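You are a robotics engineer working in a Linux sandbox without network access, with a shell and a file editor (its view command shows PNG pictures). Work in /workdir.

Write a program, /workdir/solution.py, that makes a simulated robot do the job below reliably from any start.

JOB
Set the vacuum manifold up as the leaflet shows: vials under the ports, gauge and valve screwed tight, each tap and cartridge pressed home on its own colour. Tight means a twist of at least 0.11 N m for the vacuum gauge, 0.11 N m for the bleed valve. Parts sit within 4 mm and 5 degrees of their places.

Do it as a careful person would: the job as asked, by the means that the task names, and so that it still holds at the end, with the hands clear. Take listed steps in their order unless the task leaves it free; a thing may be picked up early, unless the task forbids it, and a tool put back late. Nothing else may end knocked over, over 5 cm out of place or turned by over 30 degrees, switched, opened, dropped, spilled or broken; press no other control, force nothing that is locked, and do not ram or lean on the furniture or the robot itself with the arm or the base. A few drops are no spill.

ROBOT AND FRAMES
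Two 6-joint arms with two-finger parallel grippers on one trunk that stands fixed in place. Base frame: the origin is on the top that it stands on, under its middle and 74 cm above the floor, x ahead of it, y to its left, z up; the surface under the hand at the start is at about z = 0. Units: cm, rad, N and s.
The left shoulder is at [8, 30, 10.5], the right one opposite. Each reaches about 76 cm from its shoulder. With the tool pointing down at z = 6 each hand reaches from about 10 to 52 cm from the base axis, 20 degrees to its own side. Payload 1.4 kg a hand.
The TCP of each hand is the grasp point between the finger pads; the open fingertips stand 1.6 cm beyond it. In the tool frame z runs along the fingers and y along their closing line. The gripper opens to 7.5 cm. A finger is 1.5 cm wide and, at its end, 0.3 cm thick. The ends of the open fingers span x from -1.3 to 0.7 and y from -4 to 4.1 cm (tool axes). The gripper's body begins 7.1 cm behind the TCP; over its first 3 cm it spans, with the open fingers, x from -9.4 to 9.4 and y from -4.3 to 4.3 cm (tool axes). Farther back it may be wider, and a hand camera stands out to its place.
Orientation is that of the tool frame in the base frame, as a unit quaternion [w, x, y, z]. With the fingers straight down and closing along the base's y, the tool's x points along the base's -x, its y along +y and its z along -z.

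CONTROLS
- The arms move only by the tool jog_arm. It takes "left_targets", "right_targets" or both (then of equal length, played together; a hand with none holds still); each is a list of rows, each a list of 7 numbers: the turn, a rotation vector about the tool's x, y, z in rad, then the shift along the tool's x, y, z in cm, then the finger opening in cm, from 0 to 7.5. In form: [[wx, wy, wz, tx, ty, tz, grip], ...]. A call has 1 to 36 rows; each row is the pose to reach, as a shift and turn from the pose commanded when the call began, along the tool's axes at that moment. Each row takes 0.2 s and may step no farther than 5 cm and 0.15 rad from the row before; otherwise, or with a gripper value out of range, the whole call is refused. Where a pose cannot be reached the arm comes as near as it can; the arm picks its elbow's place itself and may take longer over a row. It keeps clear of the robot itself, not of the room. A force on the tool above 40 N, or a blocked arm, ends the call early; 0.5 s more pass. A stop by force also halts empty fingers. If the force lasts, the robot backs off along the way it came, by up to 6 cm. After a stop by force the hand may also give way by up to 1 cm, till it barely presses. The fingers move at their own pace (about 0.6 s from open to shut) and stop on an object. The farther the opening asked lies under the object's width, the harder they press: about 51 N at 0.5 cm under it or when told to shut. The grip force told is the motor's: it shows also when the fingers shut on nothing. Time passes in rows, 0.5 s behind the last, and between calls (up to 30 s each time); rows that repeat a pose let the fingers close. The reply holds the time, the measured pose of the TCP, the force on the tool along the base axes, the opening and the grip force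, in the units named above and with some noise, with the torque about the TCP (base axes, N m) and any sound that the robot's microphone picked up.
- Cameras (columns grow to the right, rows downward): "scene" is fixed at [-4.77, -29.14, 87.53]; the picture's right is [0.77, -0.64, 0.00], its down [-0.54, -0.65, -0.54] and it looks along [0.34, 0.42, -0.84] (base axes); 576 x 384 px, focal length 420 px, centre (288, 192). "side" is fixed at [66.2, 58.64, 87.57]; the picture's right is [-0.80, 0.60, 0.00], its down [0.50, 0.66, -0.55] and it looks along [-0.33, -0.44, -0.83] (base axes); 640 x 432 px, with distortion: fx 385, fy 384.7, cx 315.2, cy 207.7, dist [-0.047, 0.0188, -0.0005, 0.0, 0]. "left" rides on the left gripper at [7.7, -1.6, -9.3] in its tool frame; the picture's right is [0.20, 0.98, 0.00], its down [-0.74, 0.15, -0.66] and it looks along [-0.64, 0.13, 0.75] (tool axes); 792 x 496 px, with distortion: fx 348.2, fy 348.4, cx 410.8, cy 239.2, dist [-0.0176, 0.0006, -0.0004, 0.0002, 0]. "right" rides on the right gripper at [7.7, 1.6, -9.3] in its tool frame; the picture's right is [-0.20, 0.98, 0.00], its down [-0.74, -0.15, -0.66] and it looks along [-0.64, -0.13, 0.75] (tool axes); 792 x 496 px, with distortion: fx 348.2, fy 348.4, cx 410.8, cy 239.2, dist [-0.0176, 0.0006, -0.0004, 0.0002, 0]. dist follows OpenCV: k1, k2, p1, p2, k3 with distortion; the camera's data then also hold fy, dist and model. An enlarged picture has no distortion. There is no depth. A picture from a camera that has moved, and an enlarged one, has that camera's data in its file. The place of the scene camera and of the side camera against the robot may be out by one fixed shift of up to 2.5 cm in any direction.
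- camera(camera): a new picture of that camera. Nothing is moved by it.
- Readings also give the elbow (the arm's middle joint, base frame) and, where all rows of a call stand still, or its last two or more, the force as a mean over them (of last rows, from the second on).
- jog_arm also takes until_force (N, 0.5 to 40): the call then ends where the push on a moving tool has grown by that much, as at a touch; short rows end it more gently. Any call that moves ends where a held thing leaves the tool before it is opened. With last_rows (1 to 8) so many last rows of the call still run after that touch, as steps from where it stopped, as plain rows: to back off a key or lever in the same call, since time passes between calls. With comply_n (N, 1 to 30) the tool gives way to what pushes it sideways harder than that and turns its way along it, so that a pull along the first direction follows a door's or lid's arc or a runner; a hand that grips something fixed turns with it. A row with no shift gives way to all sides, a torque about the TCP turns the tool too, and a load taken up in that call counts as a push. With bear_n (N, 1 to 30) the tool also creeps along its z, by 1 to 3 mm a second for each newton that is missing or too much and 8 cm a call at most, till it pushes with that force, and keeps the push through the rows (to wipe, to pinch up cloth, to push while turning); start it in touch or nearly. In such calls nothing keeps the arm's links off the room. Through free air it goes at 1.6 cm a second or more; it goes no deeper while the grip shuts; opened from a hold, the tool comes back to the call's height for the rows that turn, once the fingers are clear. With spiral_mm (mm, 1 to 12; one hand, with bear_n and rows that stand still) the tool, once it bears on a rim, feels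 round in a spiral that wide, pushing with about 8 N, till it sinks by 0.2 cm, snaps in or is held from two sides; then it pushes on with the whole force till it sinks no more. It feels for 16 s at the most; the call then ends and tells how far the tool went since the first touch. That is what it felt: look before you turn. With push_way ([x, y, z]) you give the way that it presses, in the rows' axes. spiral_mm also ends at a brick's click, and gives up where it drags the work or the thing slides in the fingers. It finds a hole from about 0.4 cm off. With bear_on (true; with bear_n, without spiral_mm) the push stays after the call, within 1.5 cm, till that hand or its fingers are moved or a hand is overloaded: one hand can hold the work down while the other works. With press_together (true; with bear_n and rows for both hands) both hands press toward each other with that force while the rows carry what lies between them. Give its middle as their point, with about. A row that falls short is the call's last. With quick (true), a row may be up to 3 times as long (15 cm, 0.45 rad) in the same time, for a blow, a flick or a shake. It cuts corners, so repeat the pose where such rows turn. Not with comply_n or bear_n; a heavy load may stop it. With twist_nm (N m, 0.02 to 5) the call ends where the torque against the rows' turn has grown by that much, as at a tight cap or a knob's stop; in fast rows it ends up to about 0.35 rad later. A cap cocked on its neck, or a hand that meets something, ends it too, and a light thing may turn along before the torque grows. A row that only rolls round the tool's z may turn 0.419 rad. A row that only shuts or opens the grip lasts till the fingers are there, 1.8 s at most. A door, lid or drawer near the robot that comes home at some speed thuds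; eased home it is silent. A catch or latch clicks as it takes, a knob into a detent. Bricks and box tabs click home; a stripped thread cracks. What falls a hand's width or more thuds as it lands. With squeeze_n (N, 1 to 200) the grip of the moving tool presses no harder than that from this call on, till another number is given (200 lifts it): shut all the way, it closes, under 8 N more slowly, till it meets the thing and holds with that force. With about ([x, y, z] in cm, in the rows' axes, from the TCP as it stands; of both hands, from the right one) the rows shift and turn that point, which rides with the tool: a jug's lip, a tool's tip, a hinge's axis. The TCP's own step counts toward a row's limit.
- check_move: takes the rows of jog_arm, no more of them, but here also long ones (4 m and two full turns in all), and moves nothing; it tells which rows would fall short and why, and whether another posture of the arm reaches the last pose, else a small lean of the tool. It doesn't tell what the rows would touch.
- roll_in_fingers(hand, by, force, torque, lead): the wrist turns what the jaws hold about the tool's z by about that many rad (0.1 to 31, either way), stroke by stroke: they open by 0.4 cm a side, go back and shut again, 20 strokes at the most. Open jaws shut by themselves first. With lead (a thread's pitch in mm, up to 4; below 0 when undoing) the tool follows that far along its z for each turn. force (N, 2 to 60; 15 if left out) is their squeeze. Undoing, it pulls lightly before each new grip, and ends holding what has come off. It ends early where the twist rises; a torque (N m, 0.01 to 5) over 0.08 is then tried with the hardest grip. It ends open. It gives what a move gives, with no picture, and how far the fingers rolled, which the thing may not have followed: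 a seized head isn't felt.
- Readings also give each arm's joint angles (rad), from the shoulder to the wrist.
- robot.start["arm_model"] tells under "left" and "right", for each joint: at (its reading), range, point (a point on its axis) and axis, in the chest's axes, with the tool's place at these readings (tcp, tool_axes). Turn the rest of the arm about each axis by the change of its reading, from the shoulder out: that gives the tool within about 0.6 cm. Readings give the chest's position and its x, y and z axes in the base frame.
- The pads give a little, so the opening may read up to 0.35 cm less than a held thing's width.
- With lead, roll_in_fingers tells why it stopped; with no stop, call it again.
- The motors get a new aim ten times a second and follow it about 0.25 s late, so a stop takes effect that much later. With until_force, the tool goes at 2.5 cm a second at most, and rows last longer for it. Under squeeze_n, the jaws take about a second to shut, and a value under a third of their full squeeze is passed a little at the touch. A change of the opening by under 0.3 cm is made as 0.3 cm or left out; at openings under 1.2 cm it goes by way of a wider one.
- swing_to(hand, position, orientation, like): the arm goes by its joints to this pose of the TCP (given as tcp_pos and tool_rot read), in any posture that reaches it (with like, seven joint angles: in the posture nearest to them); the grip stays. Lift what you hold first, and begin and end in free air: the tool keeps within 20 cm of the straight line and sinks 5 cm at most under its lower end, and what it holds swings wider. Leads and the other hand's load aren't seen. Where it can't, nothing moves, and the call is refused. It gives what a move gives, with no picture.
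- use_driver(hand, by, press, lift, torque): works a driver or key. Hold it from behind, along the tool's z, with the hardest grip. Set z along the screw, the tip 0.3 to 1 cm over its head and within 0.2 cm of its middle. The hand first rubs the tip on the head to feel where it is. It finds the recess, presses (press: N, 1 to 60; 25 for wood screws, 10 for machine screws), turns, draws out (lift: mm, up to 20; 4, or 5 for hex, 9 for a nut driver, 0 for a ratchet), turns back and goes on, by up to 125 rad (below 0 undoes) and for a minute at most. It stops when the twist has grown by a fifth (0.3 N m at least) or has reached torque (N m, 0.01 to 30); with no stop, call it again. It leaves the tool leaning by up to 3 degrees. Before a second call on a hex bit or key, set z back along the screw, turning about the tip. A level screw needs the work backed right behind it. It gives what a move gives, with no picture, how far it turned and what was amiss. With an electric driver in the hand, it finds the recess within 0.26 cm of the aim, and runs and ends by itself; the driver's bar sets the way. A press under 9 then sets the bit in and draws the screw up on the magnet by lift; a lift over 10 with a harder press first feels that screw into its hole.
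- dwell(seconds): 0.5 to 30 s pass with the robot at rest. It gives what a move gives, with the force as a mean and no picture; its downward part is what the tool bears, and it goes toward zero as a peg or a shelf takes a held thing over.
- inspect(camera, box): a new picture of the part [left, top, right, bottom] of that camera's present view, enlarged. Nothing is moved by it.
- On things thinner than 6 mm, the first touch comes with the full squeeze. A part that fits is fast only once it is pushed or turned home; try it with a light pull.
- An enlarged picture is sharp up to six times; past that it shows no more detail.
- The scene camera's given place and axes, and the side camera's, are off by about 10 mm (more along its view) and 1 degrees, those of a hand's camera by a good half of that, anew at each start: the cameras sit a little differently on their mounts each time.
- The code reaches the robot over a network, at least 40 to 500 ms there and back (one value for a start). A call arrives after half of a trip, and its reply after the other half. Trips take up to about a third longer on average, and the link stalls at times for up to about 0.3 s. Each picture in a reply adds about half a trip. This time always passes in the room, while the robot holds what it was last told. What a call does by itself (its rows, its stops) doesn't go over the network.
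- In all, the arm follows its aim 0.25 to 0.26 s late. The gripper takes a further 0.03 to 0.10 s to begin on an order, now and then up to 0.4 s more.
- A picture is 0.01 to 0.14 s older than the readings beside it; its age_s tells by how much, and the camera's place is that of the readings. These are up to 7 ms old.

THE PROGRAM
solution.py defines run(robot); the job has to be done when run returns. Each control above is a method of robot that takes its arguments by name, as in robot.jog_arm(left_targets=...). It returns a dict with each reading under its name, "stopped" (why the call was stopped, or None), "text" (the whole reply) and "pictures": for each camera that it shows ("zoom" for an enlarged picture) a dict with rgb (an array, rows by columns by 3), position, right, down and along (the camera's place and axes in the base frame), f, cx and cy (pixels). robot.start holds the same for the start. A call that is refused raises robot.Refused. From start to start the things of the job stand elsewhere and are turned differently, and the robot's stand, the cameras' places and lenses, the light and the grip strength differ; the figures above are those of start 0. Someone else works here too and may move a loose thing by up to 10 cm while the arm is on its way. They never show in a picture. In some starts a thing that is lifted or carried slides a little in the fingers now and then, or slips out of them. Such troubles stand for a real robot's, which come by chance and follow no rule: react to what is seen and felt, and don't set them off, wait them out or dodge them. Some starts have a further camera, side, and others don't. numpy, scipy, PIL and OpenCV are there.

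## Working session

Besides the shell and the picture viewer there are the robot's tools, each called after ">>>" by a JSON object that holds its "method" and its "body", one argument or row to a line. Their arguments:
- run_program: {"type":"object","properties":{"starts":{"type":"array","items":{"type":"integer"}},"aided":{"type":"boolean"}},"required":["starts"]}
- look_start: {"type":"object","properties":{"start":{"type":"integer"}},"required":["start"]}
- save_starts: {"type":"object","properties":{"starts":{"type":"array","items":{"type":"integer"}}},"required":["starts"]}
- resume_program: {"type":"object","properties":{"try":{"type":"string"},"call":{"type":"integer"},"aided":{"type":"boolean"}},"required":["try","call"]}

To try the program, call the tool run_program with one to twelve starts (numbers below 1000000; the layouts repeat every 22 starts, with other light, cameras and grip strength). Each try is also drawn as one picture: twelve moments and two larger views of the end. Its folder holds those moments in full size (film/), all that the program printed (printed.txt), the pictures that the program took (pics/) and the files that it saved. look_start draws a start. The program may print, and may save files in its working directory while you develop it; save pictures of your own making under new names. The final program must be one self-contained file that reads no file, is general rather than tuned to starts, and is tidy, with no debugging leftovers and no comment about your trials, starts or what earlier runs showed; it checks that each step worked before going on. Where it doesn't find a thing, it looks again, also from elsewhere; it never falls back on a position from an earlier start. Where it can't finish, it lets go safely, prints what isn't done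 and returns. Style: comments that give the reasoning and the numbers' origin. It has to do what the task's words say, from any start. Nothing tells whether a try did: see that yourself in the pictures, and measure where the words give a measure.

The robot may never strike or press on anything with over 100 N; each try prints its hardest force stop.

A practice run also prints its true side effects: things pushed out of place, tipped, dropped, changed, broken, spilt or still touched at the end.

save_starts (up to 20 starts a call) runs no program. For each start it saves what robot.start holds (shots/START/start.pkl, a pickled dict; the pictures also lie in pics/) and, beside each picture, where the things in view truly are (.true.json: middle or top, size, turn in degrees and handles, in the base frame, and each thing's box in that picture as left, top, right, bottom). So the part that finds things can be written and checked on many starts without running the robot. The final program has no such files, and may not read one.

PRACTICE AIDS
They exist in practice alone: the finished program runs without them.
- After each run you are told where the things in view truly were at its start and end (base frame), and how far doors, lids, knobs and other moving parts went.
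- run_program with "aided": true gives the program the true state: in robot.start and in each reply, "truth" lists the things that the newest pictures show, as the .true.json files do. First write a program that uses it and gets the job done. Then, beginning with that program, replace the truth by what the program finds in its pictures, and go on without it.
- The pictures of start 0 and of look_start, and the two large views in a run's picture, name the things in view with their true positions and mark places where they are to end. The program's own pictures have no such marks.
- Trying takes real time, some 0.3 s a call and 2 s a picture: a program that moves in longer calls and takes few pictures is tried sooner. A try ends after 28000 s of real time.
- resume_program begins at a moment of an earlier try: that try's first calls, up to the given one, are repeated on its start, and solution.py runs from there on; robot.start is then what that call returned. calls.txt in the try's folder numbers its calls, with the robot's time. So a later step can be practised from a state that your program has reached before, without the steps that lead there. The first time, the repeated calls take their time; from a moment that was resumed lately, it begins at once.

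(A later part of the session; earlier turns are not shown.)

```bash
cd /workdir; cat src/k_hands.py src/l_fit.py
```

```text
from j_survey import *  #dev
from harness import trace, tw, said, truth  #dev


# ======================================================================================
# Taking things up and putting them down
# ======================================================================================

def covariance_in(M, about, covariance):
    """A covariance of twists in the frame about, as one of twists in the frame M."""
    A = adjoint(inv(M) @ about)
    return A @ covariance @ A.T


def outer_points(thing, M):
    return apply(M, thing.balls[::len(thing.balls) // 30 + 1, :3])


def is_between_jaws(arm, thing):
    """The pads give by up to 0.35 cm."""
    return max(thing.width - 0.5, 0.1) < arm.opening < thing.width + 0.3


PAD = np.array([0, 0, 0.7])         # the middle of what the pads grip with
# How far a thing may sit in the jaws from where it was meant to (tool axes): the pads hold it best across.
IN_JAWS = spread([1.5, 4, 1.5], [0.2, 0.06, 0.2])
Grasp = collections.namedtuple("Grasp", "cost tool opening grip width")


class Hands(Scout):
    def close_up(self, arm, P, margin):
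        middle = (P.min(0) + P.max(0)) / 2
        radius = norm(P - middle, axis=1).max() + margin
        return self.eyes.take(arm, middle, radius) if radius < 9 else self.eyes.take(arm)

    def sought(self, thing, M, picture, prior, far=0.0):
        """Fit a thing to one picture. If it is not where it is expected, try up to far cm round there."""
        screens = self.world.screens(picture, [thing])
        reach = min(0.1 + 2.5 * point_doubt(thing.balls[:, :3], prior), 1)
        best = fit(thing.shape, M, [picture], prior, narrowing(reach, 0.1), lambda p: screens)
        if best.score < 0.5 and far:
            for guess in slide(thing.shape, M, picture, far, screens, 2):
                # The slide is across the picture; the prior tells how much of it is depth.
                ray = apply(inv(M), middle_of(thing, guess)) - apply(inv(M), picture.pose[:3, 3])
                move, stiff = (inv(M) @ guess)[:3, 3], np.linalg.inv(covariance_in(shift(middle_of(thing, M)) @ pose(M[:3, :3]), M, prior)[3:, 3:])
                guess = M @ shift(move - ray * (ray @ stiff @ move) / (ray @ stiff @ ray))
                result = fit(thing.shape, guess, [picture], prior, narrowing(reach, 0.1), lambda p: screens)
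                best = result if result.score > best.score + 0.1 else best
        trace(f"{thing.name} {best.score:.2f} {best.seen}", picture, (thing, best.pose))  #dev
        return best

    def post(self, arm, P, solids, merit):
        """Bring a hand to where its camera shows the points P past the solids. merit(sides): what a side is worth."""
        middle = P.mean(0)
        Q, cameras = (np.concatenate([[now], new]) for now, new in zip((arm.q, arm.model.camera(arm.q)), self.eyes.lookouts(arm, middle)))
        rays = cameras[:, :3, 3] - middle
        worth = merit(unit(rays)) * np.minimum(28 / norm(rays, axis=1), 1) ** 0.7 - 0.05 * np.abs(Q - arm.q).max(1)
        worth[0] *= 1.4         # staying saves a move
        k = np.flatnonzero(worth > 0)
        gap, low = self.world.room(arm, Q[k], arm.grip, 2, load=carried(arm))
        k = k[(gap >= np.where(k, 2, 1)) & (low > HEADROOM)]
        k = k[np.argsort(-worth[k] * RANDOM.uniform(0.5, 1, len(k)) * (1 + (k == 0)))[:120]]
        worth = worth[k] * self.eyes.shown(arm.side, cameras[k], P, arm.grip, [s for s in solids if s.gap(middle) < 45]).mean(1)
        for n in np.argsort(-worth)[:5]:
            if k[n] == 0 or self.go(arm, Q[k[n]], None):
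                log("   post", arm.side, "stays" * int(k[n] == 0), len(Q), len(k), "worth", round(worth[n], 2), "far", round(norm(rays[k[n]])), "up", round(unit(rays[k[n]])[2], 2))  #dev
                return

    def hover(self, arm, thing, tool, opening):
        """Go to where the hand's camera shows a thing: just short of the grip, as the arm errs alike there."""
        backs = np.array([d * unit(EZ - share * tool[:3, 2]) for d in (9, 6.5, 4) for share in (0, 0.6, 2, 20)])
        Q, reach = arm.model.solve(shift(backs) @ tool)
        gap, low = self.world.room(arm, Q, opening, 1, self.world.arms.values())
        P, screens = outer_points(thing, thing.pose), self.world.opaque([thing])
        shown = self.eyes.shown(arm.side, arm.model.camera(Q), P, opening, screens).mean(1)
        k = (shown + 0.04 * backs[:, 2] + 0.5 * gap - 9 * (reach < 0.03) - 9 * (gap < 0.05)).argmax()
        if shown[k] > 0.45:
            return self.reach(arm, shift(backs[k]) @ tool, opening)
        self.park(self.other(arm))
        self.post(arm, P, screens, lambda sides: sides[:, 2])

    def best_grip(self, arm, thing, costs, lift=4, extra=None):
        """The cheapest grip on a thing where it is. costs: what each of its grips will cost later on."""
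        found = []
        for askew in (False, True):
            options = Options(self.world, arm, thing, thing.pose, True, lift, np.isfinite(costs), extra, askew)
            k = (options.cost + costs).argmin()
            found.append(Grasp(options.cost[k] + costs[k], options.tool[k], options.opening[k], options.grip[k],
                               GRIPS[thing.kind].widths[k]))
            stands = thing.kind not in KINDS or thing.pose[2, 2] > 0.8
            if options.cost[k] < 4.5 or stands:
                break
        return min(found, key=lambda grasp: grasp.cost)

    def grasp(self, arm, thing, costs, lift):
        """Look at a thing closely and shut the jaws on it."""
        def chosen(extra=None):
            grasp = self.best_grip(arm, thing, costs, lift, extra)
            if np.isinf(grasp.cost):
                raise NoWay(f"no grip on the {thing.name}")
            thing.failed.append((arm.side, grasp.tool))
            return grasp

        grasp = chosen()
        self.hover(arm, thing, grasp.tool, grasp.opening)
        picture = self.close_up(arm, outer_points(thing, thing.pose), 2)
        prior = spread([3, 3, 8], [0.25, 0.25, 0.08]) if thing.kind in KINDS else spread([0.3, 0.3, 2], [0.3, 0.3, 0.08])
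        result = self.sought(thing, thing.pose, picture, covariance_in(thing.pose, shift(middle_of(thing)), prior), 2)
        log("take", thing.name, arm.side, "slant", round(np.degrees(angle_between(grasp.grip[:3, 2], -EZ))), "width", grasp.width, "open", round(grasp.opening, 1), "askew", round(np.degrees(norm(to_twist(inv(thing.pose @ grasp.grip) @ grasp.tool)[:3]))), "score", round(result.score, 2), result.seen, "moved", middle_of(thing, result.pose) - middle_of(thing), "at", middle_of(thing))  #dev
        wrong = thing.colour and paint_on(thing, result.pose, [View(picture, picture.robot)]) < 0.08
        log("   paint", thing.colour and round(paint_on(thing, result.pose, [View(picture, picture.robot)]), 2))  #dev
        if result.score < 0.38 or result.seen < 15 or wrong:
            thing.pose = None
            raise Trouble(f"the {thing.name} is not where it was seen")
        thing.failed.pop()
        thing.pose = result.pose
        grasp = chosen(lambda tools, Q: 1.2 * np.abs(Q - arm.q).max(1))
        thing.width, arm.grip = grasp.width, grasp.opening
        self.close_on(arm, thing, grasp.tool, HOLDS[thing.kind][3])
        thing.holder, thing.grip, thing.misses, arm.load = arm, grasp.grip, 0, thing
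        return grasp.tool

    def take(self, arm, thing, costs):
        arm.move(shift(0, 0, 3.5) @ self.grasp(arm, thing, costs, 4), 0.7, False)
        self.look_at_load(arm)
        thing.failed.pop()

    def close_on(self, arm, thing, tool, squeeze):
        """Lower the open jaws round a thing, to this tool pose, and shut them."""
        top = max(s.centre[2] + s.extent[2] for s in thing.solids) - tool[2, 3] + TIP + 0.5
        above, spare = shift(0, 0, np.clip(top, 1.5, 4)) @ tool, (arm.grip - thing.width) / 2
        for _ in range(3):
            glide(self.world, arm, above)
            arm.settle(above, PAD, min(0.4 * spare, 0.2), 4)
            arm.move(shift(0, 0, -0.05) @ tool, 0.45, False)
            first = miss = arm.miss(tool, PAD)
            if miss[2] < 0.5:       # else a finger has landed on something
                miss = arm.settle(tool, PAD, 0.15, 3, 1.3, False)
            log("   close on", first, miss, "spare", round(spare, 2))  #dev
            if miss[2] < 0.2 and norm(miss) < 0.4:
                break
        else:
            arm.move(above, free=False)
            raise Trouble(f"the jaws do not get round the {thing.name}")
        arm.set_grip(0, squeeze)
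        log("   opening", arm.opening, "want", thing.width)  #dev
        if not is_between_jaws(arm, thing):
            arm.set_grip(thing.width + 2 * spare)
            arm.move(above, free=False)
            raise Trouble(f"the jaws have not shut on the {thing.name} as they should")

    def check_load(self, arm):
        if not is_between_jaws(arm, arm.load):
            raise Trouble(f"the {arm.load.name} is not in the jaws as it should be")

    def look_at_load(self, arm):
        """See how the thing sits in the jaws."""
        thing = arm.load
        self.check_load(arm)
        M = arm.tool @ inv(thing.grip)
        picture = self.close_up(arm, outer_points(thing, M), 1.2)
        tool = arm.model.tool(picture.q)
        result = self.sought(thing, tool @ inv(thing.grip), picture, covariance_in(np.eye(4), thing.grip, IN_JAWS), 1.5)
        log("   in hand", round(result.score, 2), result.seen, tw(to_twist(inv(tool) @ result.pose @ thing.grip)), "opening", arm.opening)  #dev
        if result.score > 0.35:
            thing.grip = inv(result.pose) @ tool

    def let_go(self, arm, M=None, spare=0.45):
        """Open the jaws and draw them up off the thing, which stays at M."""
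        thing = arm.load
        thing.pose = arm.tool @ inv(thing.grip) if M is None else M
        arm.set_grip(thing.width + 2 * spare)
        thing.holder = arm.load = None
        self.draw_off(arm, thing)

    def draw_off(self, arm, thing):
        top = max(s.centre[2] + s.extent[2] for s in thing.solids) - arm.tool[2, 3] + TIP + 0.6
        # Straight up may be out of reach or blocked: then back along the fingers.
        best = []
        for share in (0, 0.7, 20):
            Q, reach = arm.model.solve(shift(np.outer(np.linspace(0.4, np.clip(top, 2, 5), 8), unit(EZ - share * arm.tool[:3, 2]))) @ arm.tool)
            gap = self.world.room(arm, Q, arm.grip, 0.5)[0]
            Q = Q[:np.argmax(np.r_[(reach < 0.01) | (gap < min(gap[0], 0.2) - 0.15), True])]
            best = Q if len(Q) > len(best) else best
        if len(best):
            arm.follow(best, False)

    def put_down(self, arm, tool, M):
        """Lay or stand the load on the bench, at M."""
        thing = arm.load
        thing.failed.append((arm.side, tool))
        self.reach(arm, shift(0, 0, 2.5) @ tool)
        self.look_at_load(arm)
        # What has slid in the jaws is to touch the bench all the same.
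        held = tool @ inv(thing.grip)
        lowest = foot_height(thing, held)
        arm.move(shift(0, 0, -lowest - 0.1) @ tool, 0.35, False)
        self.check_load(arm)
        self.let_go(arm, M)
        thing.failed.pop()
from k_hands import *  #dev


# ======================================================================================
# Setting a part into its place, watched by both hands' cameras
# ======================================================================================

FASTENED = ("gauge", "valve", "tap", "cartridge")


class Displaced(Trouble):
    """The manifold has to be found anew."""


class Place:
    """Where a part belongs: on base, at seat in that thing's frame. marks: the things that show where the seat is.
    Heights above the seat: at depth its foot meets the mouth, under inside it has found the hole, at lift it is free."""

    def __init__(self, base, seat, inside, depth, lift, marks):
        self.base, self.seat, self.marks = base, seat, marks
        self.inside, self.depth, self.lift = inside, depth, lift

    @property
    def pose(self):
        return self.base.pose @ self.seat


class Sight:
    """A part's pose in its seat's frame. found, anchored: whether the part, and what it belongs on, were seen."""

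    def __init__(self, offset, found=True, anchored=True):
        self.found, self.anchored = found, anchored
        self.aside, self.height, self.tilt = norm(offset[:2, 3]), offset[2, 3], angle_between(offset[:3, 2], EZ)


class Fitter(Hands):
    def __init__(self, robot):
        super().__init__(robot)
        self.built = [self.tank]
        self.make_places()

    def make_places(self):
        tank, rack, cover = self.tank, self.rack, self.cover
        self.places = {rack: Place(tank, shift(0, 0, TANK_FLOOR), 8.6, TANK_TOP - TANK_FLOOR, 10.4, [tank]),
                       cover: Place(tank, shift(0, 0, TANK_TOP - COVER_UNDER), 1.1, COVER_UNDER, 3.5, [tank, rack])}
        for vial, tap, cartridge, port in zip(self.vials, self.taps, self.cartridges, PORTS):
            self.places[vial] = Place(rack, shift(*port, VIAL_SEAT), 3.5, RACK_TOP - VIAL_SEAT, 9.5, [rack])
            self.places[tap] = Place(cover, flat(*port, -PI / 2, PORT_TOP - 0.78), 0.52, 0.78, 2.2, [cover])
            self.places[cartridge] = Place(tap, shift(0, 0, 3.58 - 0.75), 0.52, 0.75, 2.2, [cover, tap])
        for fitting in self.fittings:
            self.places[fitting] = Place(cover, shift(*BOSSES[fitting.kind], BOSS_TOP - SCREWED_IN), 0.52, 0.56, 2.1, [cover])

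    def move_manifold(self, move):
        for thing in self.built:
            thing.pose = move @ thing.pose

    def watch(self, arm, part, tools):
        """Bring the other hand to where its camera shows the part's place, while this one goes through these poses."""
        place = self.places[part]
        if part.kind in KINDS:
            P = apply(place.pose, EZ * place.depth) + np.r_[np.outer([0.25, 0.8, 1.5, 2.2], EZ), circle(0, 0, 0.1, 1.2, 4)[:, :3]]
        else:
            P = apply(self.tank.pose, rectangle(span(11.5), span(6), TANK_TOP + 0.3, 4, 2)[:, :3])
        arm.planned = list(arm.model.solve(np.array(tools))[0])
        own = unit(arm.model.camera(arm.planned[0])[:3, 3] - P.mean(0)) * [1, 1, 0]

        def merit(sides):
            # This hand's camera cannot tell how far along its view a thing lies; the watcher has to, from the side.
            across = np.abs(np.cross(sides, own)[:, 2]) / max(norm(own), 0.3)
            lowest = 0.2 if part.kind in KINDS else 0.45        # only from above does a plate show how it is turned
            return (0.35 + across) * (1 - 0.4 * sides[:, 2] ** 2) * np.clip((sides[:, 2] - lowest) / 0.1 + 1, 0, 1)

        try:
            self.post(self.other(arm), P, arm.solids(arm.planned[0]) + self.world.fixed + self.world.opaque([part]), merit)
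        finally:
            arm.planned = []

    def measure(self, arm, part, loose=1.0):
        """Picture the part and its place from both hands. Returns the part's pose in the frame of its seat.

        Three twists are unknown: of the part in the jaws, of the manifold, and of the watcher's camera against this
        hand's. Each fit of one thing to one picture narrows them down, as in a Kalman filter."""
        place, held = self.places[part], part.holder is arm
        seat = place.pose
        M = arm.tool @ inv(part.grip) if held else part.pose
        x, P = np.zeros(18), np.zeros((18, 18))
        P[:6, :6] = covariance_in(np.eye(4), part.grip, IN_JAWS * loose) if held else spread(3, [0.1, 0.1, 0.3])
        P[6:12, 6:12], P[12:, 12:] = spread([0.4, 0.4, 1], [0.25, 0.25, 0.15]) * loose, spread(0.4, 0.25)
        mouth = apply(seat, EZ * place.depth)
        found = set()
        scores = []  #dev
        for camera in (arm, self.other(arm)):
            if part.kind in KINDS:
                view = np.array([mouth, middle_of(part, M), apply(M, EZ * 0)])
                picture = self.close_up(camera, view, 2.5 if camera is arm else 3.5)
            else:
                picture = self.eyes.take(camera, mouth, 13) if camera is not arm else self.eyes.take(arm)
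            if held and camera is arm:
                M = arm.model.tool(picture.q) @ inv(part.grip)
            for thing in [part, *place.marks] if camera is arm else [*place.marks, part]:
                start = M if thing is part else thing.pose
                J, to_thing = np.zeros((6, 18)), adjoint(inv(start) @ seat)
                J[:, :6] = np.eye(6) * (thing is part)
                J[:, 6:12], J[:, 12:] = to_thing * (thing is not part), to_thing * (camera is not arm)
                expected = start @ from_twist(J @ x)
                # One picture is not to be believed beyond the shapes' own errors: 1 % in depth, 0.015 cm across.
                aim = middle_of(part, M) if thing is part else mouth
                ray = aim - picture.pose[:3, 3]
                noise = spread(0.7 if thing.kind in KINDS else 0.15, [0.015, 0.015, 0.008 * norm(ray)])
                S = J @ P @ J.T + covariance_in(start, frame(ray, [0.3, 0.5, 0.1], aim), noise)
                in_front = part.shape.placed(M @ from_twist(x[:6])) if held and thing is not part and part.kind != "vial" else []
                before, picture.robot = picture.robot, picture.robot + in_front
                result = self.sought(thing, expected, picture, S, 1.5 * (thing is place.marks[0]))
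                picture.robot = before
                change = to_twist(inv(expected) @ result.pose)
                surprise = change @ np.linalg.solve(S, change)
                scores.append((round(float(result.score), 2), int(result.seen), int(surprise)))  #dev
                # The farther a fit lies from what was expected, the better it has to be.
                if result.score > 0.3 + min(surprise / 80, 0.2) and result.seen > 12:
                    found.add(thing)
                    gain = P @ J.T @ np.linalg.inv(S)
                    x = x + gain @ change
                    P = P - gain @ (S - np.linalg.inv(np.linalg.inv(S) + result.info)) @ gain.T
        self.move_manifold(seat @ from_twist(x[6:12]) @ inv(seat))
        if held:
            part.grip = trued(inv(from_twist(x[:6])) @ part.grip)
        else:
            part.pose = M @ from_twist(x[:6])
        offset = inv(place.pose) @ M @ from_twist(x[:6])
        J = np.c_[adjoint(inv(seat) @ M), -np.eye(6), np.zeros((6, 6))]  #dev
        J = (adjoint(inv(shift(offset[:3, 3]))) @ J)[3:]  #dev
        doubt = np.sqrt(np.diag(J @ P @ J.T))  #dev
        log("   measure", scores, "grip", tw(x[:6]), "base", tw(x[6:12]), "cam", tw(x[12:]), "\n        offset", offset[:3, 3], "tilt", np.degrees(offset[:2, 2]).round(1), "yaw", round(np.degrees(yaw_of(offset)), 1), "doubt", doubt)  #dev
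        return Sight(offset, part in found, bool(found - {part}))

    def aim_for(self, arm, tool):
        """The tool pose that puts the load on its seat. A round part keeps the turn that it has at the pose tool."""
        part = arm.load
        seat = self.places[part].pose
        if part.kind in KINDS:
            seat = seat @ turn(EZ, yaw_of(inv(seat) @ tool @ inv(part.grip)))
        return seat @ part.grip

    def from_seat(self, arm):
        """Where the load's foot is in the frame of its seat, by the joints' readings."""
        return (inv(self.places[arm.load].pose) @ arm.tool @ inv(arm.load.grip))[:3, 3]

    def line_up(self, arm, tool):
        """Carry the load to just over its place. Returns the tool's pose at the seat, and the rise to the hover."""
        part, place = arm.load, self.places[arm.load]
        self.reach(arm, shift(0, 0, place.lift) @ tool)
        self.check_load(arm)
        hover = shift(0, 0, min(place.lift, place.depth + 1.4))
        self.watch(arm, part, [hover @ tool, tool])
        if part.kind == "vial":     # it has to be right before it sinks under the tank's rim
            self.look_at_load(arm)
        for _ in range(3):
            tool = self.aim_for(arm, tool)
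            if norm(arm.miss(hover @ tool, inv(part.grip)[:3, 3])) > 0.4:
                arm.move(hover @ tool, 0.6)
            sight = self.measure(arm, part)
            self.check_load(arm)
            if not sight.anchored:
                raise Displaced("the manifold is not where it was seen")
            if sight.aside < 0.5 and sight.tilt < 0.06 and sight.height > place.depth + 0.5:
                break
        return tool, hover

    def set_in(self, arm, tool):
        """Lower the load's foot into its hole. Returns the tool's pose at the seat.

        A descent ends about 0.12 cm off and the holes take a part from about 0.2 cm off, so now and then it lands
        on the rim. That does no harm: the cameras tell where it has landed, and it is lifted and lowered again."""
        part, place = arm.load, self.places[arm.load]
        tool, hover = self.line_up(arm, tool)
        drift = np.zeros(3)
        for k in range(8):
            tool, foot = self.aim_for(arm, tool), inv(part.grip)[:3, 3]
            # Should the cameras be wrong alike each time, later tries feel round the aim.
            aim = shift(0.2 * (k > 2) * np.array([np.cos(2.4 * k), np.sin(2.4 * k), 0]) - drift) @ tool
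            if k:
                arm.move(hover @ aim, 0.6, False)
            start = arm.settle(hover @ aim, foot, 0.08, 4, 0.15)
            arm.move(shift(0, 0, place.inside - 0.8) @ aim, 0.35, False)
            drift += 0.4 * (arm.miss(aim, foot) - start - drift) * [1, 1, 0]
            left = self.from_seat(arm)
            log("   peck", k, "start", start, "left", left, "force", arm.force)  #dev
            self.check_load(arm)
            if place.inside > 1 and left[2] < place.inside - 0.2:
                return tool
            sight = self.measure(arm, part, 0.5)
            # A thread sinks in so little that its place has to tell; anything else cannot be so low outside its hole.
            if sight.height < place.inside and sight.aside < (0.2 if part.kind in BOSSES else 0.45):
                return self.aim_for(arm, tool)
        arm.move(shift(0, 0, place.lift) @ tool, 0.6, False)
        raise Trouble(f"the {part.name} does not go in")
```

```bash
cd /workdir; cat src/m_job.py
```

```text
from l_fit import *  #dev
from harness import save, STATE, Tap  #dev
import traceback  #dev


# ======================================================================================
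# Pressing home and screwing tight
# ======================================================================================

HOME = 0.13         # cm. A tap or a cartridge that has not snapped in rests 0.25 cm too high; the cameras tell 0.03.
TWIST = 0.18        # N m beyond the joints' friction: well over the 0.11 asked for, as that friction varies by 0.04
# The jaws slip at a twist of about 0.7 x squeeze x radius, and so cannot strip a thread.
SLIP, MOST_SLIP = 0.26, 0.45


class Fastener(Fitter):
    def press(self, arm):
        """Push the load home, and let it go in any case: it may be fast, and lifting it would lift the cover.
        Only a straight push takes, so what the soft arm has leant at one force is taken off at the next."""
        part = arm.load
        foot, upright, lean = inv(part.grip)[:3, 3], self.aim_for(arm, arm.tool), np.zeros(3)
        # Later tries push harder, and rock the part by 2 degrees in case it is not as upright as it looks.
        pushes = [(8, 0), (14, 0), (19, 0)] + [(min(19 + 4 * part.presses, 30), 0.035)] * 4 * (part.presses > 0)
        part.presses += 1
        try:
            for k, (force, rock) in enumerate(pushes):
                self.check_load(arm)
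                turned_by = pose(rot(lean + rock * rot(k * PI / 2 * EZ) @ EX))
                tool = shift(apply(arm.tool, foot)) @ turned_by @ pose(upright[:3, :3]) @ shift(-foot)
                try:
                    arm.push(force, foot, arm.model.solve(tool)[0])
                except Stopped:     # an arm that is wound up far counts as blocked, and goes slack
                    continue
                finally:  #dev
                    log("   press", force, self.from_seat(arm), arm.force, "lean", np.degrees(to_twist(arm.tool @ inv(upright))[:3]).round(1), "open", arm.opening)  #dev
                lean += 0.8 * np.clip(to_twist(upright @ inv(arm.tool))[:3], -0.05, 0.05) * (rock == 0)
            arm.push(0, foot)
            log("   eased", self.from_seat(arm), arm.force)  #dev
        finally:
            self.let_go(arm, shift(0, 0, HOME) @ upright @ inv(part.grip))

    def arc(self, arm, tool, axis, angles, opening):
        """Postures in which the tool has turned by these angles round an upright axis, and which of them are free."""
        tools = shift(axis) @ turn(EZ, angles) @ shift(-axis) @ tool
        Q, reach = arm.model.solve(tools, 2)
        free = (reach > 0.07) & (arm.model.solve(shift(0, 0, 1) @ tools, 1)[1] > 0.04)
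        if free.any():
            free[free] = self.world.room(arm, Q[free], opening, 0.5, [*self.fittings, *self.arms.values()])[0] > 0.3
        return Q, free & (np.abs(np.diff(Q, axis=0, prepend=Q[:1])).max(1) < 0.4)

    def start_thread(self, arm):
        """Turn the load as far as the grip that brought it lets it be turned, so that it stands safely."""
        foot = apply(arm.tool, inv(arm.load.grip)[:3, 3])
        Q, free = self.arc(arm, shift(0, 0, -0.8) @ arm.tool, foot, -0.1 * np.arange(30), arm.opening)
        Q = Q[:np.argmin(np.r_[free, False])]
        try:
            if len(Q):
                arm.follow(Q, False)
            log("   turned", len(Q) * 0.1, self.from_seat(arm), arm.force)  #dev
            arm.push(0, PAD)
        finally:
            self.let_go(arm)

    def best_stroke(self, part):
        """How far the part can be turned clockwise in one go, and the arm and the grip at the start of that."""
        grips, angles, strokes = GRIPS[part.kind], -0.13 * np.arange(75), []
        M = shift(part.pose[:3, 3])
        for arm, k in itertools.product(self.arms.values(), np.flatnonzero((grips.slants < 1) & (grips.costs < 0.25))):
            free = self.arc(arm, M @ grips.poses[k], M[:3, 3], angles, grips.widths[k] + 1.8)[1]
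            for first in np.flatnonzero(free & ~np.r_[False, free[:-1]]):
                count = np.argmin(np.r_[free[first:], False])
                spare = max(count - 24, 0) // 2
                angle, grip = 0.13 * (count - 2 * spare - 1), turn(EZ, angles[first + spare]) @ grips.poses[k]
                tried = sum(side == arm.side and norm(to_twist(inv(M @ grip) @ tool)[:3]) < 0.3 for side, tool in part.failed)
                strokes.append((np.log(angle + 0.01) - 1.2 * grips.slants[k] - grips.costs[k] - tried, angle, arm, grip))
        if not strokes or max(s[1] for s in strokes) < 0.3:
            raise NoWay(f"there is no room to turn the {part.name}")
        return max(strokes, key=lambda s: s[0])[1:]

    def screw(self, part):
        """Turn a fitting that stands in its boss, stroke by stroke, till it has borne the twist in two grips running."""
        angle, arm, grip = self.best_stroke(part)
        log("   strokes", arm.side, round(angle, 2), np.degrees(angle_between(grip[:3, 2], -EZ)).round())  #dev
        radius = HOLDS[part.kind][0]
        part.width, opening = 2 * radius, 2 * radius + 1.8
        angles = np.linspace(0, -angle, int(angle / 0.12) + 3)
        tools = shift(part.pose[:3, 3]) @ turn(EZ, [0, -angle / 2, -angle]) @ grip
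        part.failed.append((arm.side, tools[0]))
        self.reach(arm, shift(0, 0, 2.5) @ tools[0], opening)
        self.watch(arm, part, tools)
        frictions, slip, passed, borne = [0.07], SLIP, 0, 0
        try:
            for n in range(int(32 / angle) + 8):        # the thread takes 16 to 19 rad
                sight = self.measure(arm, part)
                if not sight.anchored:
                    raise Displaced("the manifold is not where it was seen")
                if not sight.found or sight.aside > 0.35 or sight.tilt > 0.2:
                    part.pose = None
                    raise Trouble(f"the {part.name} does not stand in its boss")
                if borne >= 2 and sight.height < 0.13:
                    return self.done(part)
                axis = np.r_[self.places[part].pose[:2, 3], part.pose[2, 3]]
                tool = shift(axis) @ grip
                if n:       # the way back, with open jaws, tells how much of the torque that is read is friction
                    arm.follow(self.arc(arm, tool, axis, angles[:passed][::-1], opening)[0])
                    frictions.append(abs(arm.torque[2]))
                else:
                    arm.move(tool, 0.45)
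                arm.settle(tool, PAD, 0.15, 3)
                arm.set_grip(0, slip / (0.007 * radius))
                if not is_between_jaws(arm, part):
                    raise Trouble(f"the jaws have not shut on the {part.name}")
                # Aiming 0.6 cm too low presses the thread in with about 3 N.
                Q = self.arc(arm, shift(0, 0, -np.clip(2 * sight.height, 0, 0.6)) @ tool, axis, angles, opening)[0]
                # Jaws that slip for long walk off the part, so near the end the twist is read every half radian.
                passed, twists = 0, []
                for piece in np.array_split(Q, int(angle / (0.55 if sight.height < 0.2 else 1.5)) + 1):
                    arm.follow(piece, False)
                    passed, twists = passed + len(piece), twists + [arm.torque[2] - np.median(frictions)]
                    if twists[-1] > TWIST:
                        break
                log("   stroke", n, "slip", round(slip, 2), "open", arm.opening, "twist", np.array(twists), "friction", round(frictions[-1], 2), "force", arm.force)  #dev
                arm.set_grip(opening)
                borne = borne + 1 if twists[-1] > TWIST else 0
                if not borne and sight.height < 0.06 and twists[-1] > 0.4 * TWIST:      # the jaws slip too early
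                    slip = min(1.25 * slip, MOST_SLIP)
            raise Trouble(f"the {part.name} does not get tight")
        finally:
            arm.set_grip(opening)
            if part.pose is not None:
                self.draw_off(arm, part)

    def done(self, part):
        """Note that a part is in its place. What is fast stands exactly on its seat."""
        log("SET", part.name)  #dev
        if part.kind in FASTENED:
            seat = self.places[part].pose
            part.pose = seat @ turn(EZ, yaw_of(inv(seat) @ part.pose))
        self.built.append(part)


# ======================================================================================
# The job
# ======================================================================================

class Job(Fastener):
    def putting(self, arm, part):
        place = self.places[part]
        mouth = apply(place.pose, EZ * place.depth)

        def poor_view(tools, Q):
            # The hand's own camera has to look down on the place.
            return 2.5 * np.clip((0.45 - unit(apply(tools, arm.model.mount[:3, 3]) - mouth)[:, 2]) / 0.3, 0, 1)

        return Options(self.world, arm, part, place.pose, False, place.lift, extra=poor_view)

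    def put_costs(self, part):
        holder, part.holder = part.holder, None
        costs = {arm: self.putting(arm, part).cost + GRIPS[part.kind].costs for arm in self.arms.values()}
        part.holder = holder
        return costs

    def plan(self, part, puts=None):
        """The cost, the arm to take the part with, and what each grip will cost later on.
        With a grip that does not suit its place, the part is put down on the way and taken anew."""
        puts, plans = puts or self.put_costs(part), []
        regrip = min(min(cost.min() for cost in puts.values()), 20) + 4.5 + 3 * part.regrips
        for arm in self.arms.values():
            later = np.minimum(puts[arm], regrip + GRIPS[part.kind].costs)
            plans.append((self.best_grip(arm, part, later).cost, arm, later))
        return min(plans, key=lambda plan: plan[0])

    def plan_aside(self, part):
        """As plan, for a part that is only to be put elsewhere."""
        return self.plan(part, {arm: GRIPS[part.kind].costs for arm in self.arms.values()})

    def free_spots(self, arm, part, count):
        """Random level poses on the bench that have room for the part, the roomiest more often."""
        P = self.bench_points()
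        tank = box(*(span(half + 3) for half in TANK_HALF), (0, TANK_TOP)).moved(self.tank.pose)
        solids = self.world.fixed + self.world.solids([part]) + [tank]
        room = np.min([s.gap(P) - 3 * (s.centre[2] + s.extent[2] > 5) for s in solids], 0)
        far = norm(P[:, :2] - [8, 30 * SIDES[arm.side]], axis=1)
        size = 12.5 if part.kind not in KINDS else 5.5 if part.kind in ("cartridge", "vial") else 3.5
        weight = (np.clip(room - size + 1, 0, 5) + 1e-6) * (far > 14) * (far < 55)
        return shift(RANDOM.choice(P, count, p=weight / weight.sum()) * [1, 1, 0]) @ turn(EZ, RANDOM.uniform(-PI, PI, count))

    def stage(self, arm):
        """Put the load down where one of the hands can take it in a better grip."""
        part, found = arm.load, []
        puts = self.put_costs(part)
        if all(np.isinf(cost).all() for cost in puts.values()):
            puts = {each: GRIPS[part.kind].costs for each in puts}
        # Its safest way to rest comes first. The others are for when the grip, or the next one, does not allow that.
        for rest in KINDS[part.kind].poses if part.kind in KINDS else [np.eye(4)]:
            first = len(found)
            for M in self.free_spots(arm, part, 250) @ rest:
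                if sum(f[0] < 30 for f in found[first:]) >= 8 or len(found) >= first + 30:
                    break
                down = Options(self.world, arm, part, M, False, 3)
                if np.isfinite(down.cost[0]):
                    again = min((Options(self.world, each, part, M, True, 4, np.isfinite(cost)).cost + cost).min()
                                for each, cost in puts.items())
                    found.append((down.cost[0] + min(again, 30) + 0.02 * norm(M[:3, 3] - arm.tool[:3, 3]), down.tool[0], M))
            if any(f[0] < 7 for f in found):
                break
        if not found:
            raise NoWay(f"there is no spot to put the {part.name} down")
        cost, tool, M = min(found, key=lambda f: f[0])
        log("stage", part.name, len(found), "cost", round(cost, 1), middle_of(part, M), "slope", round(M[2, 2], 2))  #dev
        self.put_down(arm, tool, M)
        part.regrips += 1

    def fit_in(self, arm, tool):
        part = arm.load
        part.failed.append((arm.side, tool))
        part.misses += 1
        tool = self.set_in(arm, tool)
        if part.kind in BOSSES:
            return self.start_thread(arm)
        if part.kind in ("tap", "cartridge"):
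            self.press(arm)
        else:
            arm.move(shift(0, 0, -0.4) @ tool, 0.45, False)
            log("   down", self.from_seat(arm), "force", arm.force)  #dev
            arm.push(0, PAD)
            self.let_go(arm)
        self.accept(arm, part)

    def accept(self, arm, part):
        """Look whether a part that was let go sits in its place."""
        sight = self.measure(arm, part)
        if not sight.found:
            self.watch(arm, part, [arm.tool])
            sight = self.measure(arm, part)
        # A vial's height is hard to see; one that has caught on the rack's middle plate stands 0.8 cm too high.
        too_high = sight.height > {"vial": 0.55, "rack": 0.35, "cover": 0.3}.get(part.kind, HOME)
        if not sight.found and part.kind != "vial":
            part.pose = None
        if part.pose is None or too_high or sight.aside > 0.4 or sight.tilt > (0.12 if part.kind in KINDS else 0.04):
            raise Trouble(f"the {part.name} does not sit in its place")
        self.done(part)

    def has_entered(self, part):
        """Whether a part that is to be fastened stands in its hole. It may be fast, so it must not be lifted."""
        if part.pose is None or part.kind not in FASTENED:
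            return False
        sight = Sight(inv(self.places[part].pose) @ part.pose)
        return sight.aside < 0.35 and sight.height < self.places[part].depth + 0.15 and sight.tilt < 0.2

    def fasten(self, part):
        if part.kind in BOSSES:
            return self.screw(part)
        costs = GRIPS[part.kind].costs
        arm = min(self.arms.values(), key=lambda arm: self.best_grip(arm, part, costs, 1).cost)
        self.grasp(arm, part, costs, 1)
        self.watch(arm, part, [arm.tool])
        self.measure(arm, part)
        self.press(arm)
        self.accept(arm, part)

    def seek(self, part):
        """Look for a part round where it was last, on the manifold too, and then on the whole bench."""
        bench, last = self.bench_points(), part.last_seen
        lid = apply(self.tank.pose, lattice([-10, -5, 0], [10, 5, 0], 2.5).reshape(-1, 3))
        lid[:, 2] = TANK_TOP + 2 if self.cover in self.built else TANK_FLOOR + RACK_TOP + 0.8
        everywhere = np.vstack([bench, lid])
        areas = [] if last is None else [everywhere[norm(everywhere[:, :2] - last[:2], axis=1) < 14]]
        for P in areas + [bench]:
            self.pictures = []
            if P is bench:
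                for side in SIDES:
                    self.look_over(P, side, 5)
            else:
                self.look_at(P, 3)
            self.search([part], P, 3)
            if part.pose is not None:
                return
        raise Trouble(f"the {part.name} was not found")

    def seek_manifold(self):
        top = self.cover if self.cover in self.built else self.tank
        before, self.pictures = top.pose, []
        P = before[:3, 3] + lattice([-15, -15, 4], [15, 15, 4], 3).reshape(-1, 3)
        self.look_at(P, 3, distance=(32, 48), but=self.built)
        try:
            self.search([top], P, 3, before[2, 3])
        finally:
            now, top.pose = top.pose, before
        if now is None:
            raise Trouble("the manifold was not found")
        # Its ends look alike, but nobody has turned it round.
        self.move_manifold(now @ turn(EZ, PI * (np.cos(yaw_of(now) - yaw_of(before)) < 0)) @ inv(before))

    def loose(self):
        return [t for t in (self.rack, self.cover, *self.parts) if t not in self.built and t.pose is not None]

    def hemmed_in(self):
        """A part that lies so near the tank that the cover would keep the hands from it."""
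        near = [t for t in self.loose() if t.kind in KINDS and min(s.gap(middle_of(t)) for s in self.tank.solids) < 10]
        before, self.cover.pose = self.cover.pose, self.places[self.cover].pose
        costs = [self.plan_aside(t)[0] for t in near]
        self.cover.pose = before
        return [t for t, cost in zip(near, costs) if cost > 5 and self.plan_aside(t)[0] < cost - 1.5]

    def advance(self, parts):
        """Do the next thing toward setting these parts in."""
        for arm in self.arms.values():
            if arm.load is not None:
                options = self.putting(arm, arm.load) if arm.load in parts and arm.load.misses < 2 else None
                return self.fit_in(arm, options.tool[0]) if options and np.isfinite(options.cost[0]) else self.stage(arm)
        for part in filter(self.has_entered, parts):
            return self.fasten(part)
        for part in self.hemmed_in() if self.cover in parts else ():
            log("HEMMED", part.name)  #dev
            return self.take(self.plan_aside(part)[1], part, GRIPS[part.kind].costs)
        plans = []
        for part in parts:
            if part.pose is not None and not any(plan[0] < 5 for plan in plans):
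                plans.append((*self.plan(part), part))
        if all(np.isinf(plan[0]) for plan in plans):
            for part in parts:
                if part.pose is None:
                    return self.seek(part)
            # What is left lies too close to other things: clear the nearest of these away.
            middle = middle_of(parts[0])
            near = sorted((min(s.gap(middle) for s in t.solids), n, t) for n, t in enumerate(self.loose()) if t is not parts[0])
            plans = [(cost + gap, arm, later, t) for gap, _, t in near[:3] if gap < 9 for cost, arm, later in [self.plan_aside(t)]]
        cost, arm, later, part = min(plans, key=lambda plan: plan[0], default=(np.inf,) * 4)
        if np.isinf(cost):
            name, parts[0].pose = parts[0].name, None       # a new look may show that it lies otherwise
            raise NoWay(f"no grip on the {name}")
        log("PLAN", part.name, round(cost, 1))  #dev
        self.take(arm, part, later)

    def recover(self, trouble):
        for arm in self.arms.values():
            if arm.adrift:
                arm.set_grip(arm.grip)      # for a reading of the jaws at rest
                arm.anchor()
            part = arm.load
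            if part is not None and not is_between_jaws(arm, part):
                part.pose = arm.tool @ inv(part.grip)
                part.holder = arm.load = part.pose = None
                arm.set_grip(min(part.width + 1.5, 7.5))
        if isinstance(trouble, Displaced):
            self.seek_manifold()

    def steps(self):
        """In the leaflet's order."""
        return [self.rack], self.vials, [self.cover], self.fittings, self.taps, self.cartridges

    def do_step(self, step):
        """Set these parts in, and tell whether that has worked. A part needs two or three moves if all goes well."""
        trouble = None
        for _ in range(10 + 6 * len(step)):
            parts = [p for p in step if p not in self.built]
            parts = [p for p in parts if self.places[p].base in self.built]  #dev
            if not parts or STATE["clock"] > STATE["until"]:  #dev
                break  #dev
            try:
                save(self, f"s{STATE['calls']}")  #dev
                self.recover(trouble)
                trouble = None
                self.advance(parts)
            except (Trouble, ValueError) as error:      # the latter from a fit that has broken down
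                log("TROUBLE", error if isinstance(error, Trouble) else traceback.format_exc())  #dev
                print("Trying again:", error)
                trouble = error
            if all(part in self.built for part in step):
                return True
        return STATE["clock"] < STATE["until"]  #dev
        return False

    def withdraw(self):
        """Put down what is still held, and take both hands clear of the work."""
        for arm in 2 * sorted(self.arms.values(), key=lambda arm: arm.load is not None):
            try:
                self.recover(None)
                if arm.load is not None:
                    self.stage(arm)
                self.park(arm)
            except Trouble as trouble:
                print("While leaving:", trouble)


def run(robot):
    robot = Tap(robot)  #dev
    job = Job(robot)
    try:
        job.look_round()
        log("missing", [t.name for t in job.world.things.values() if t.pose is None])  #dev
        save(job, "survey")  #dev
        all(job.do_step(step) for step in job.steps())
    except Trouble as trouble:
        print("Giving up:", trouble)
    except Exception:  #dev
        log(traceback.format_exc())  #dev
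    finally:
        job.withdraw()
    left = [part.name for step in job.steps() for part in step if part not in job.built]
    print("Not done: " + ", ".join(left) if left else "The manifold is set up.")
    log("END", left)  #dev
```

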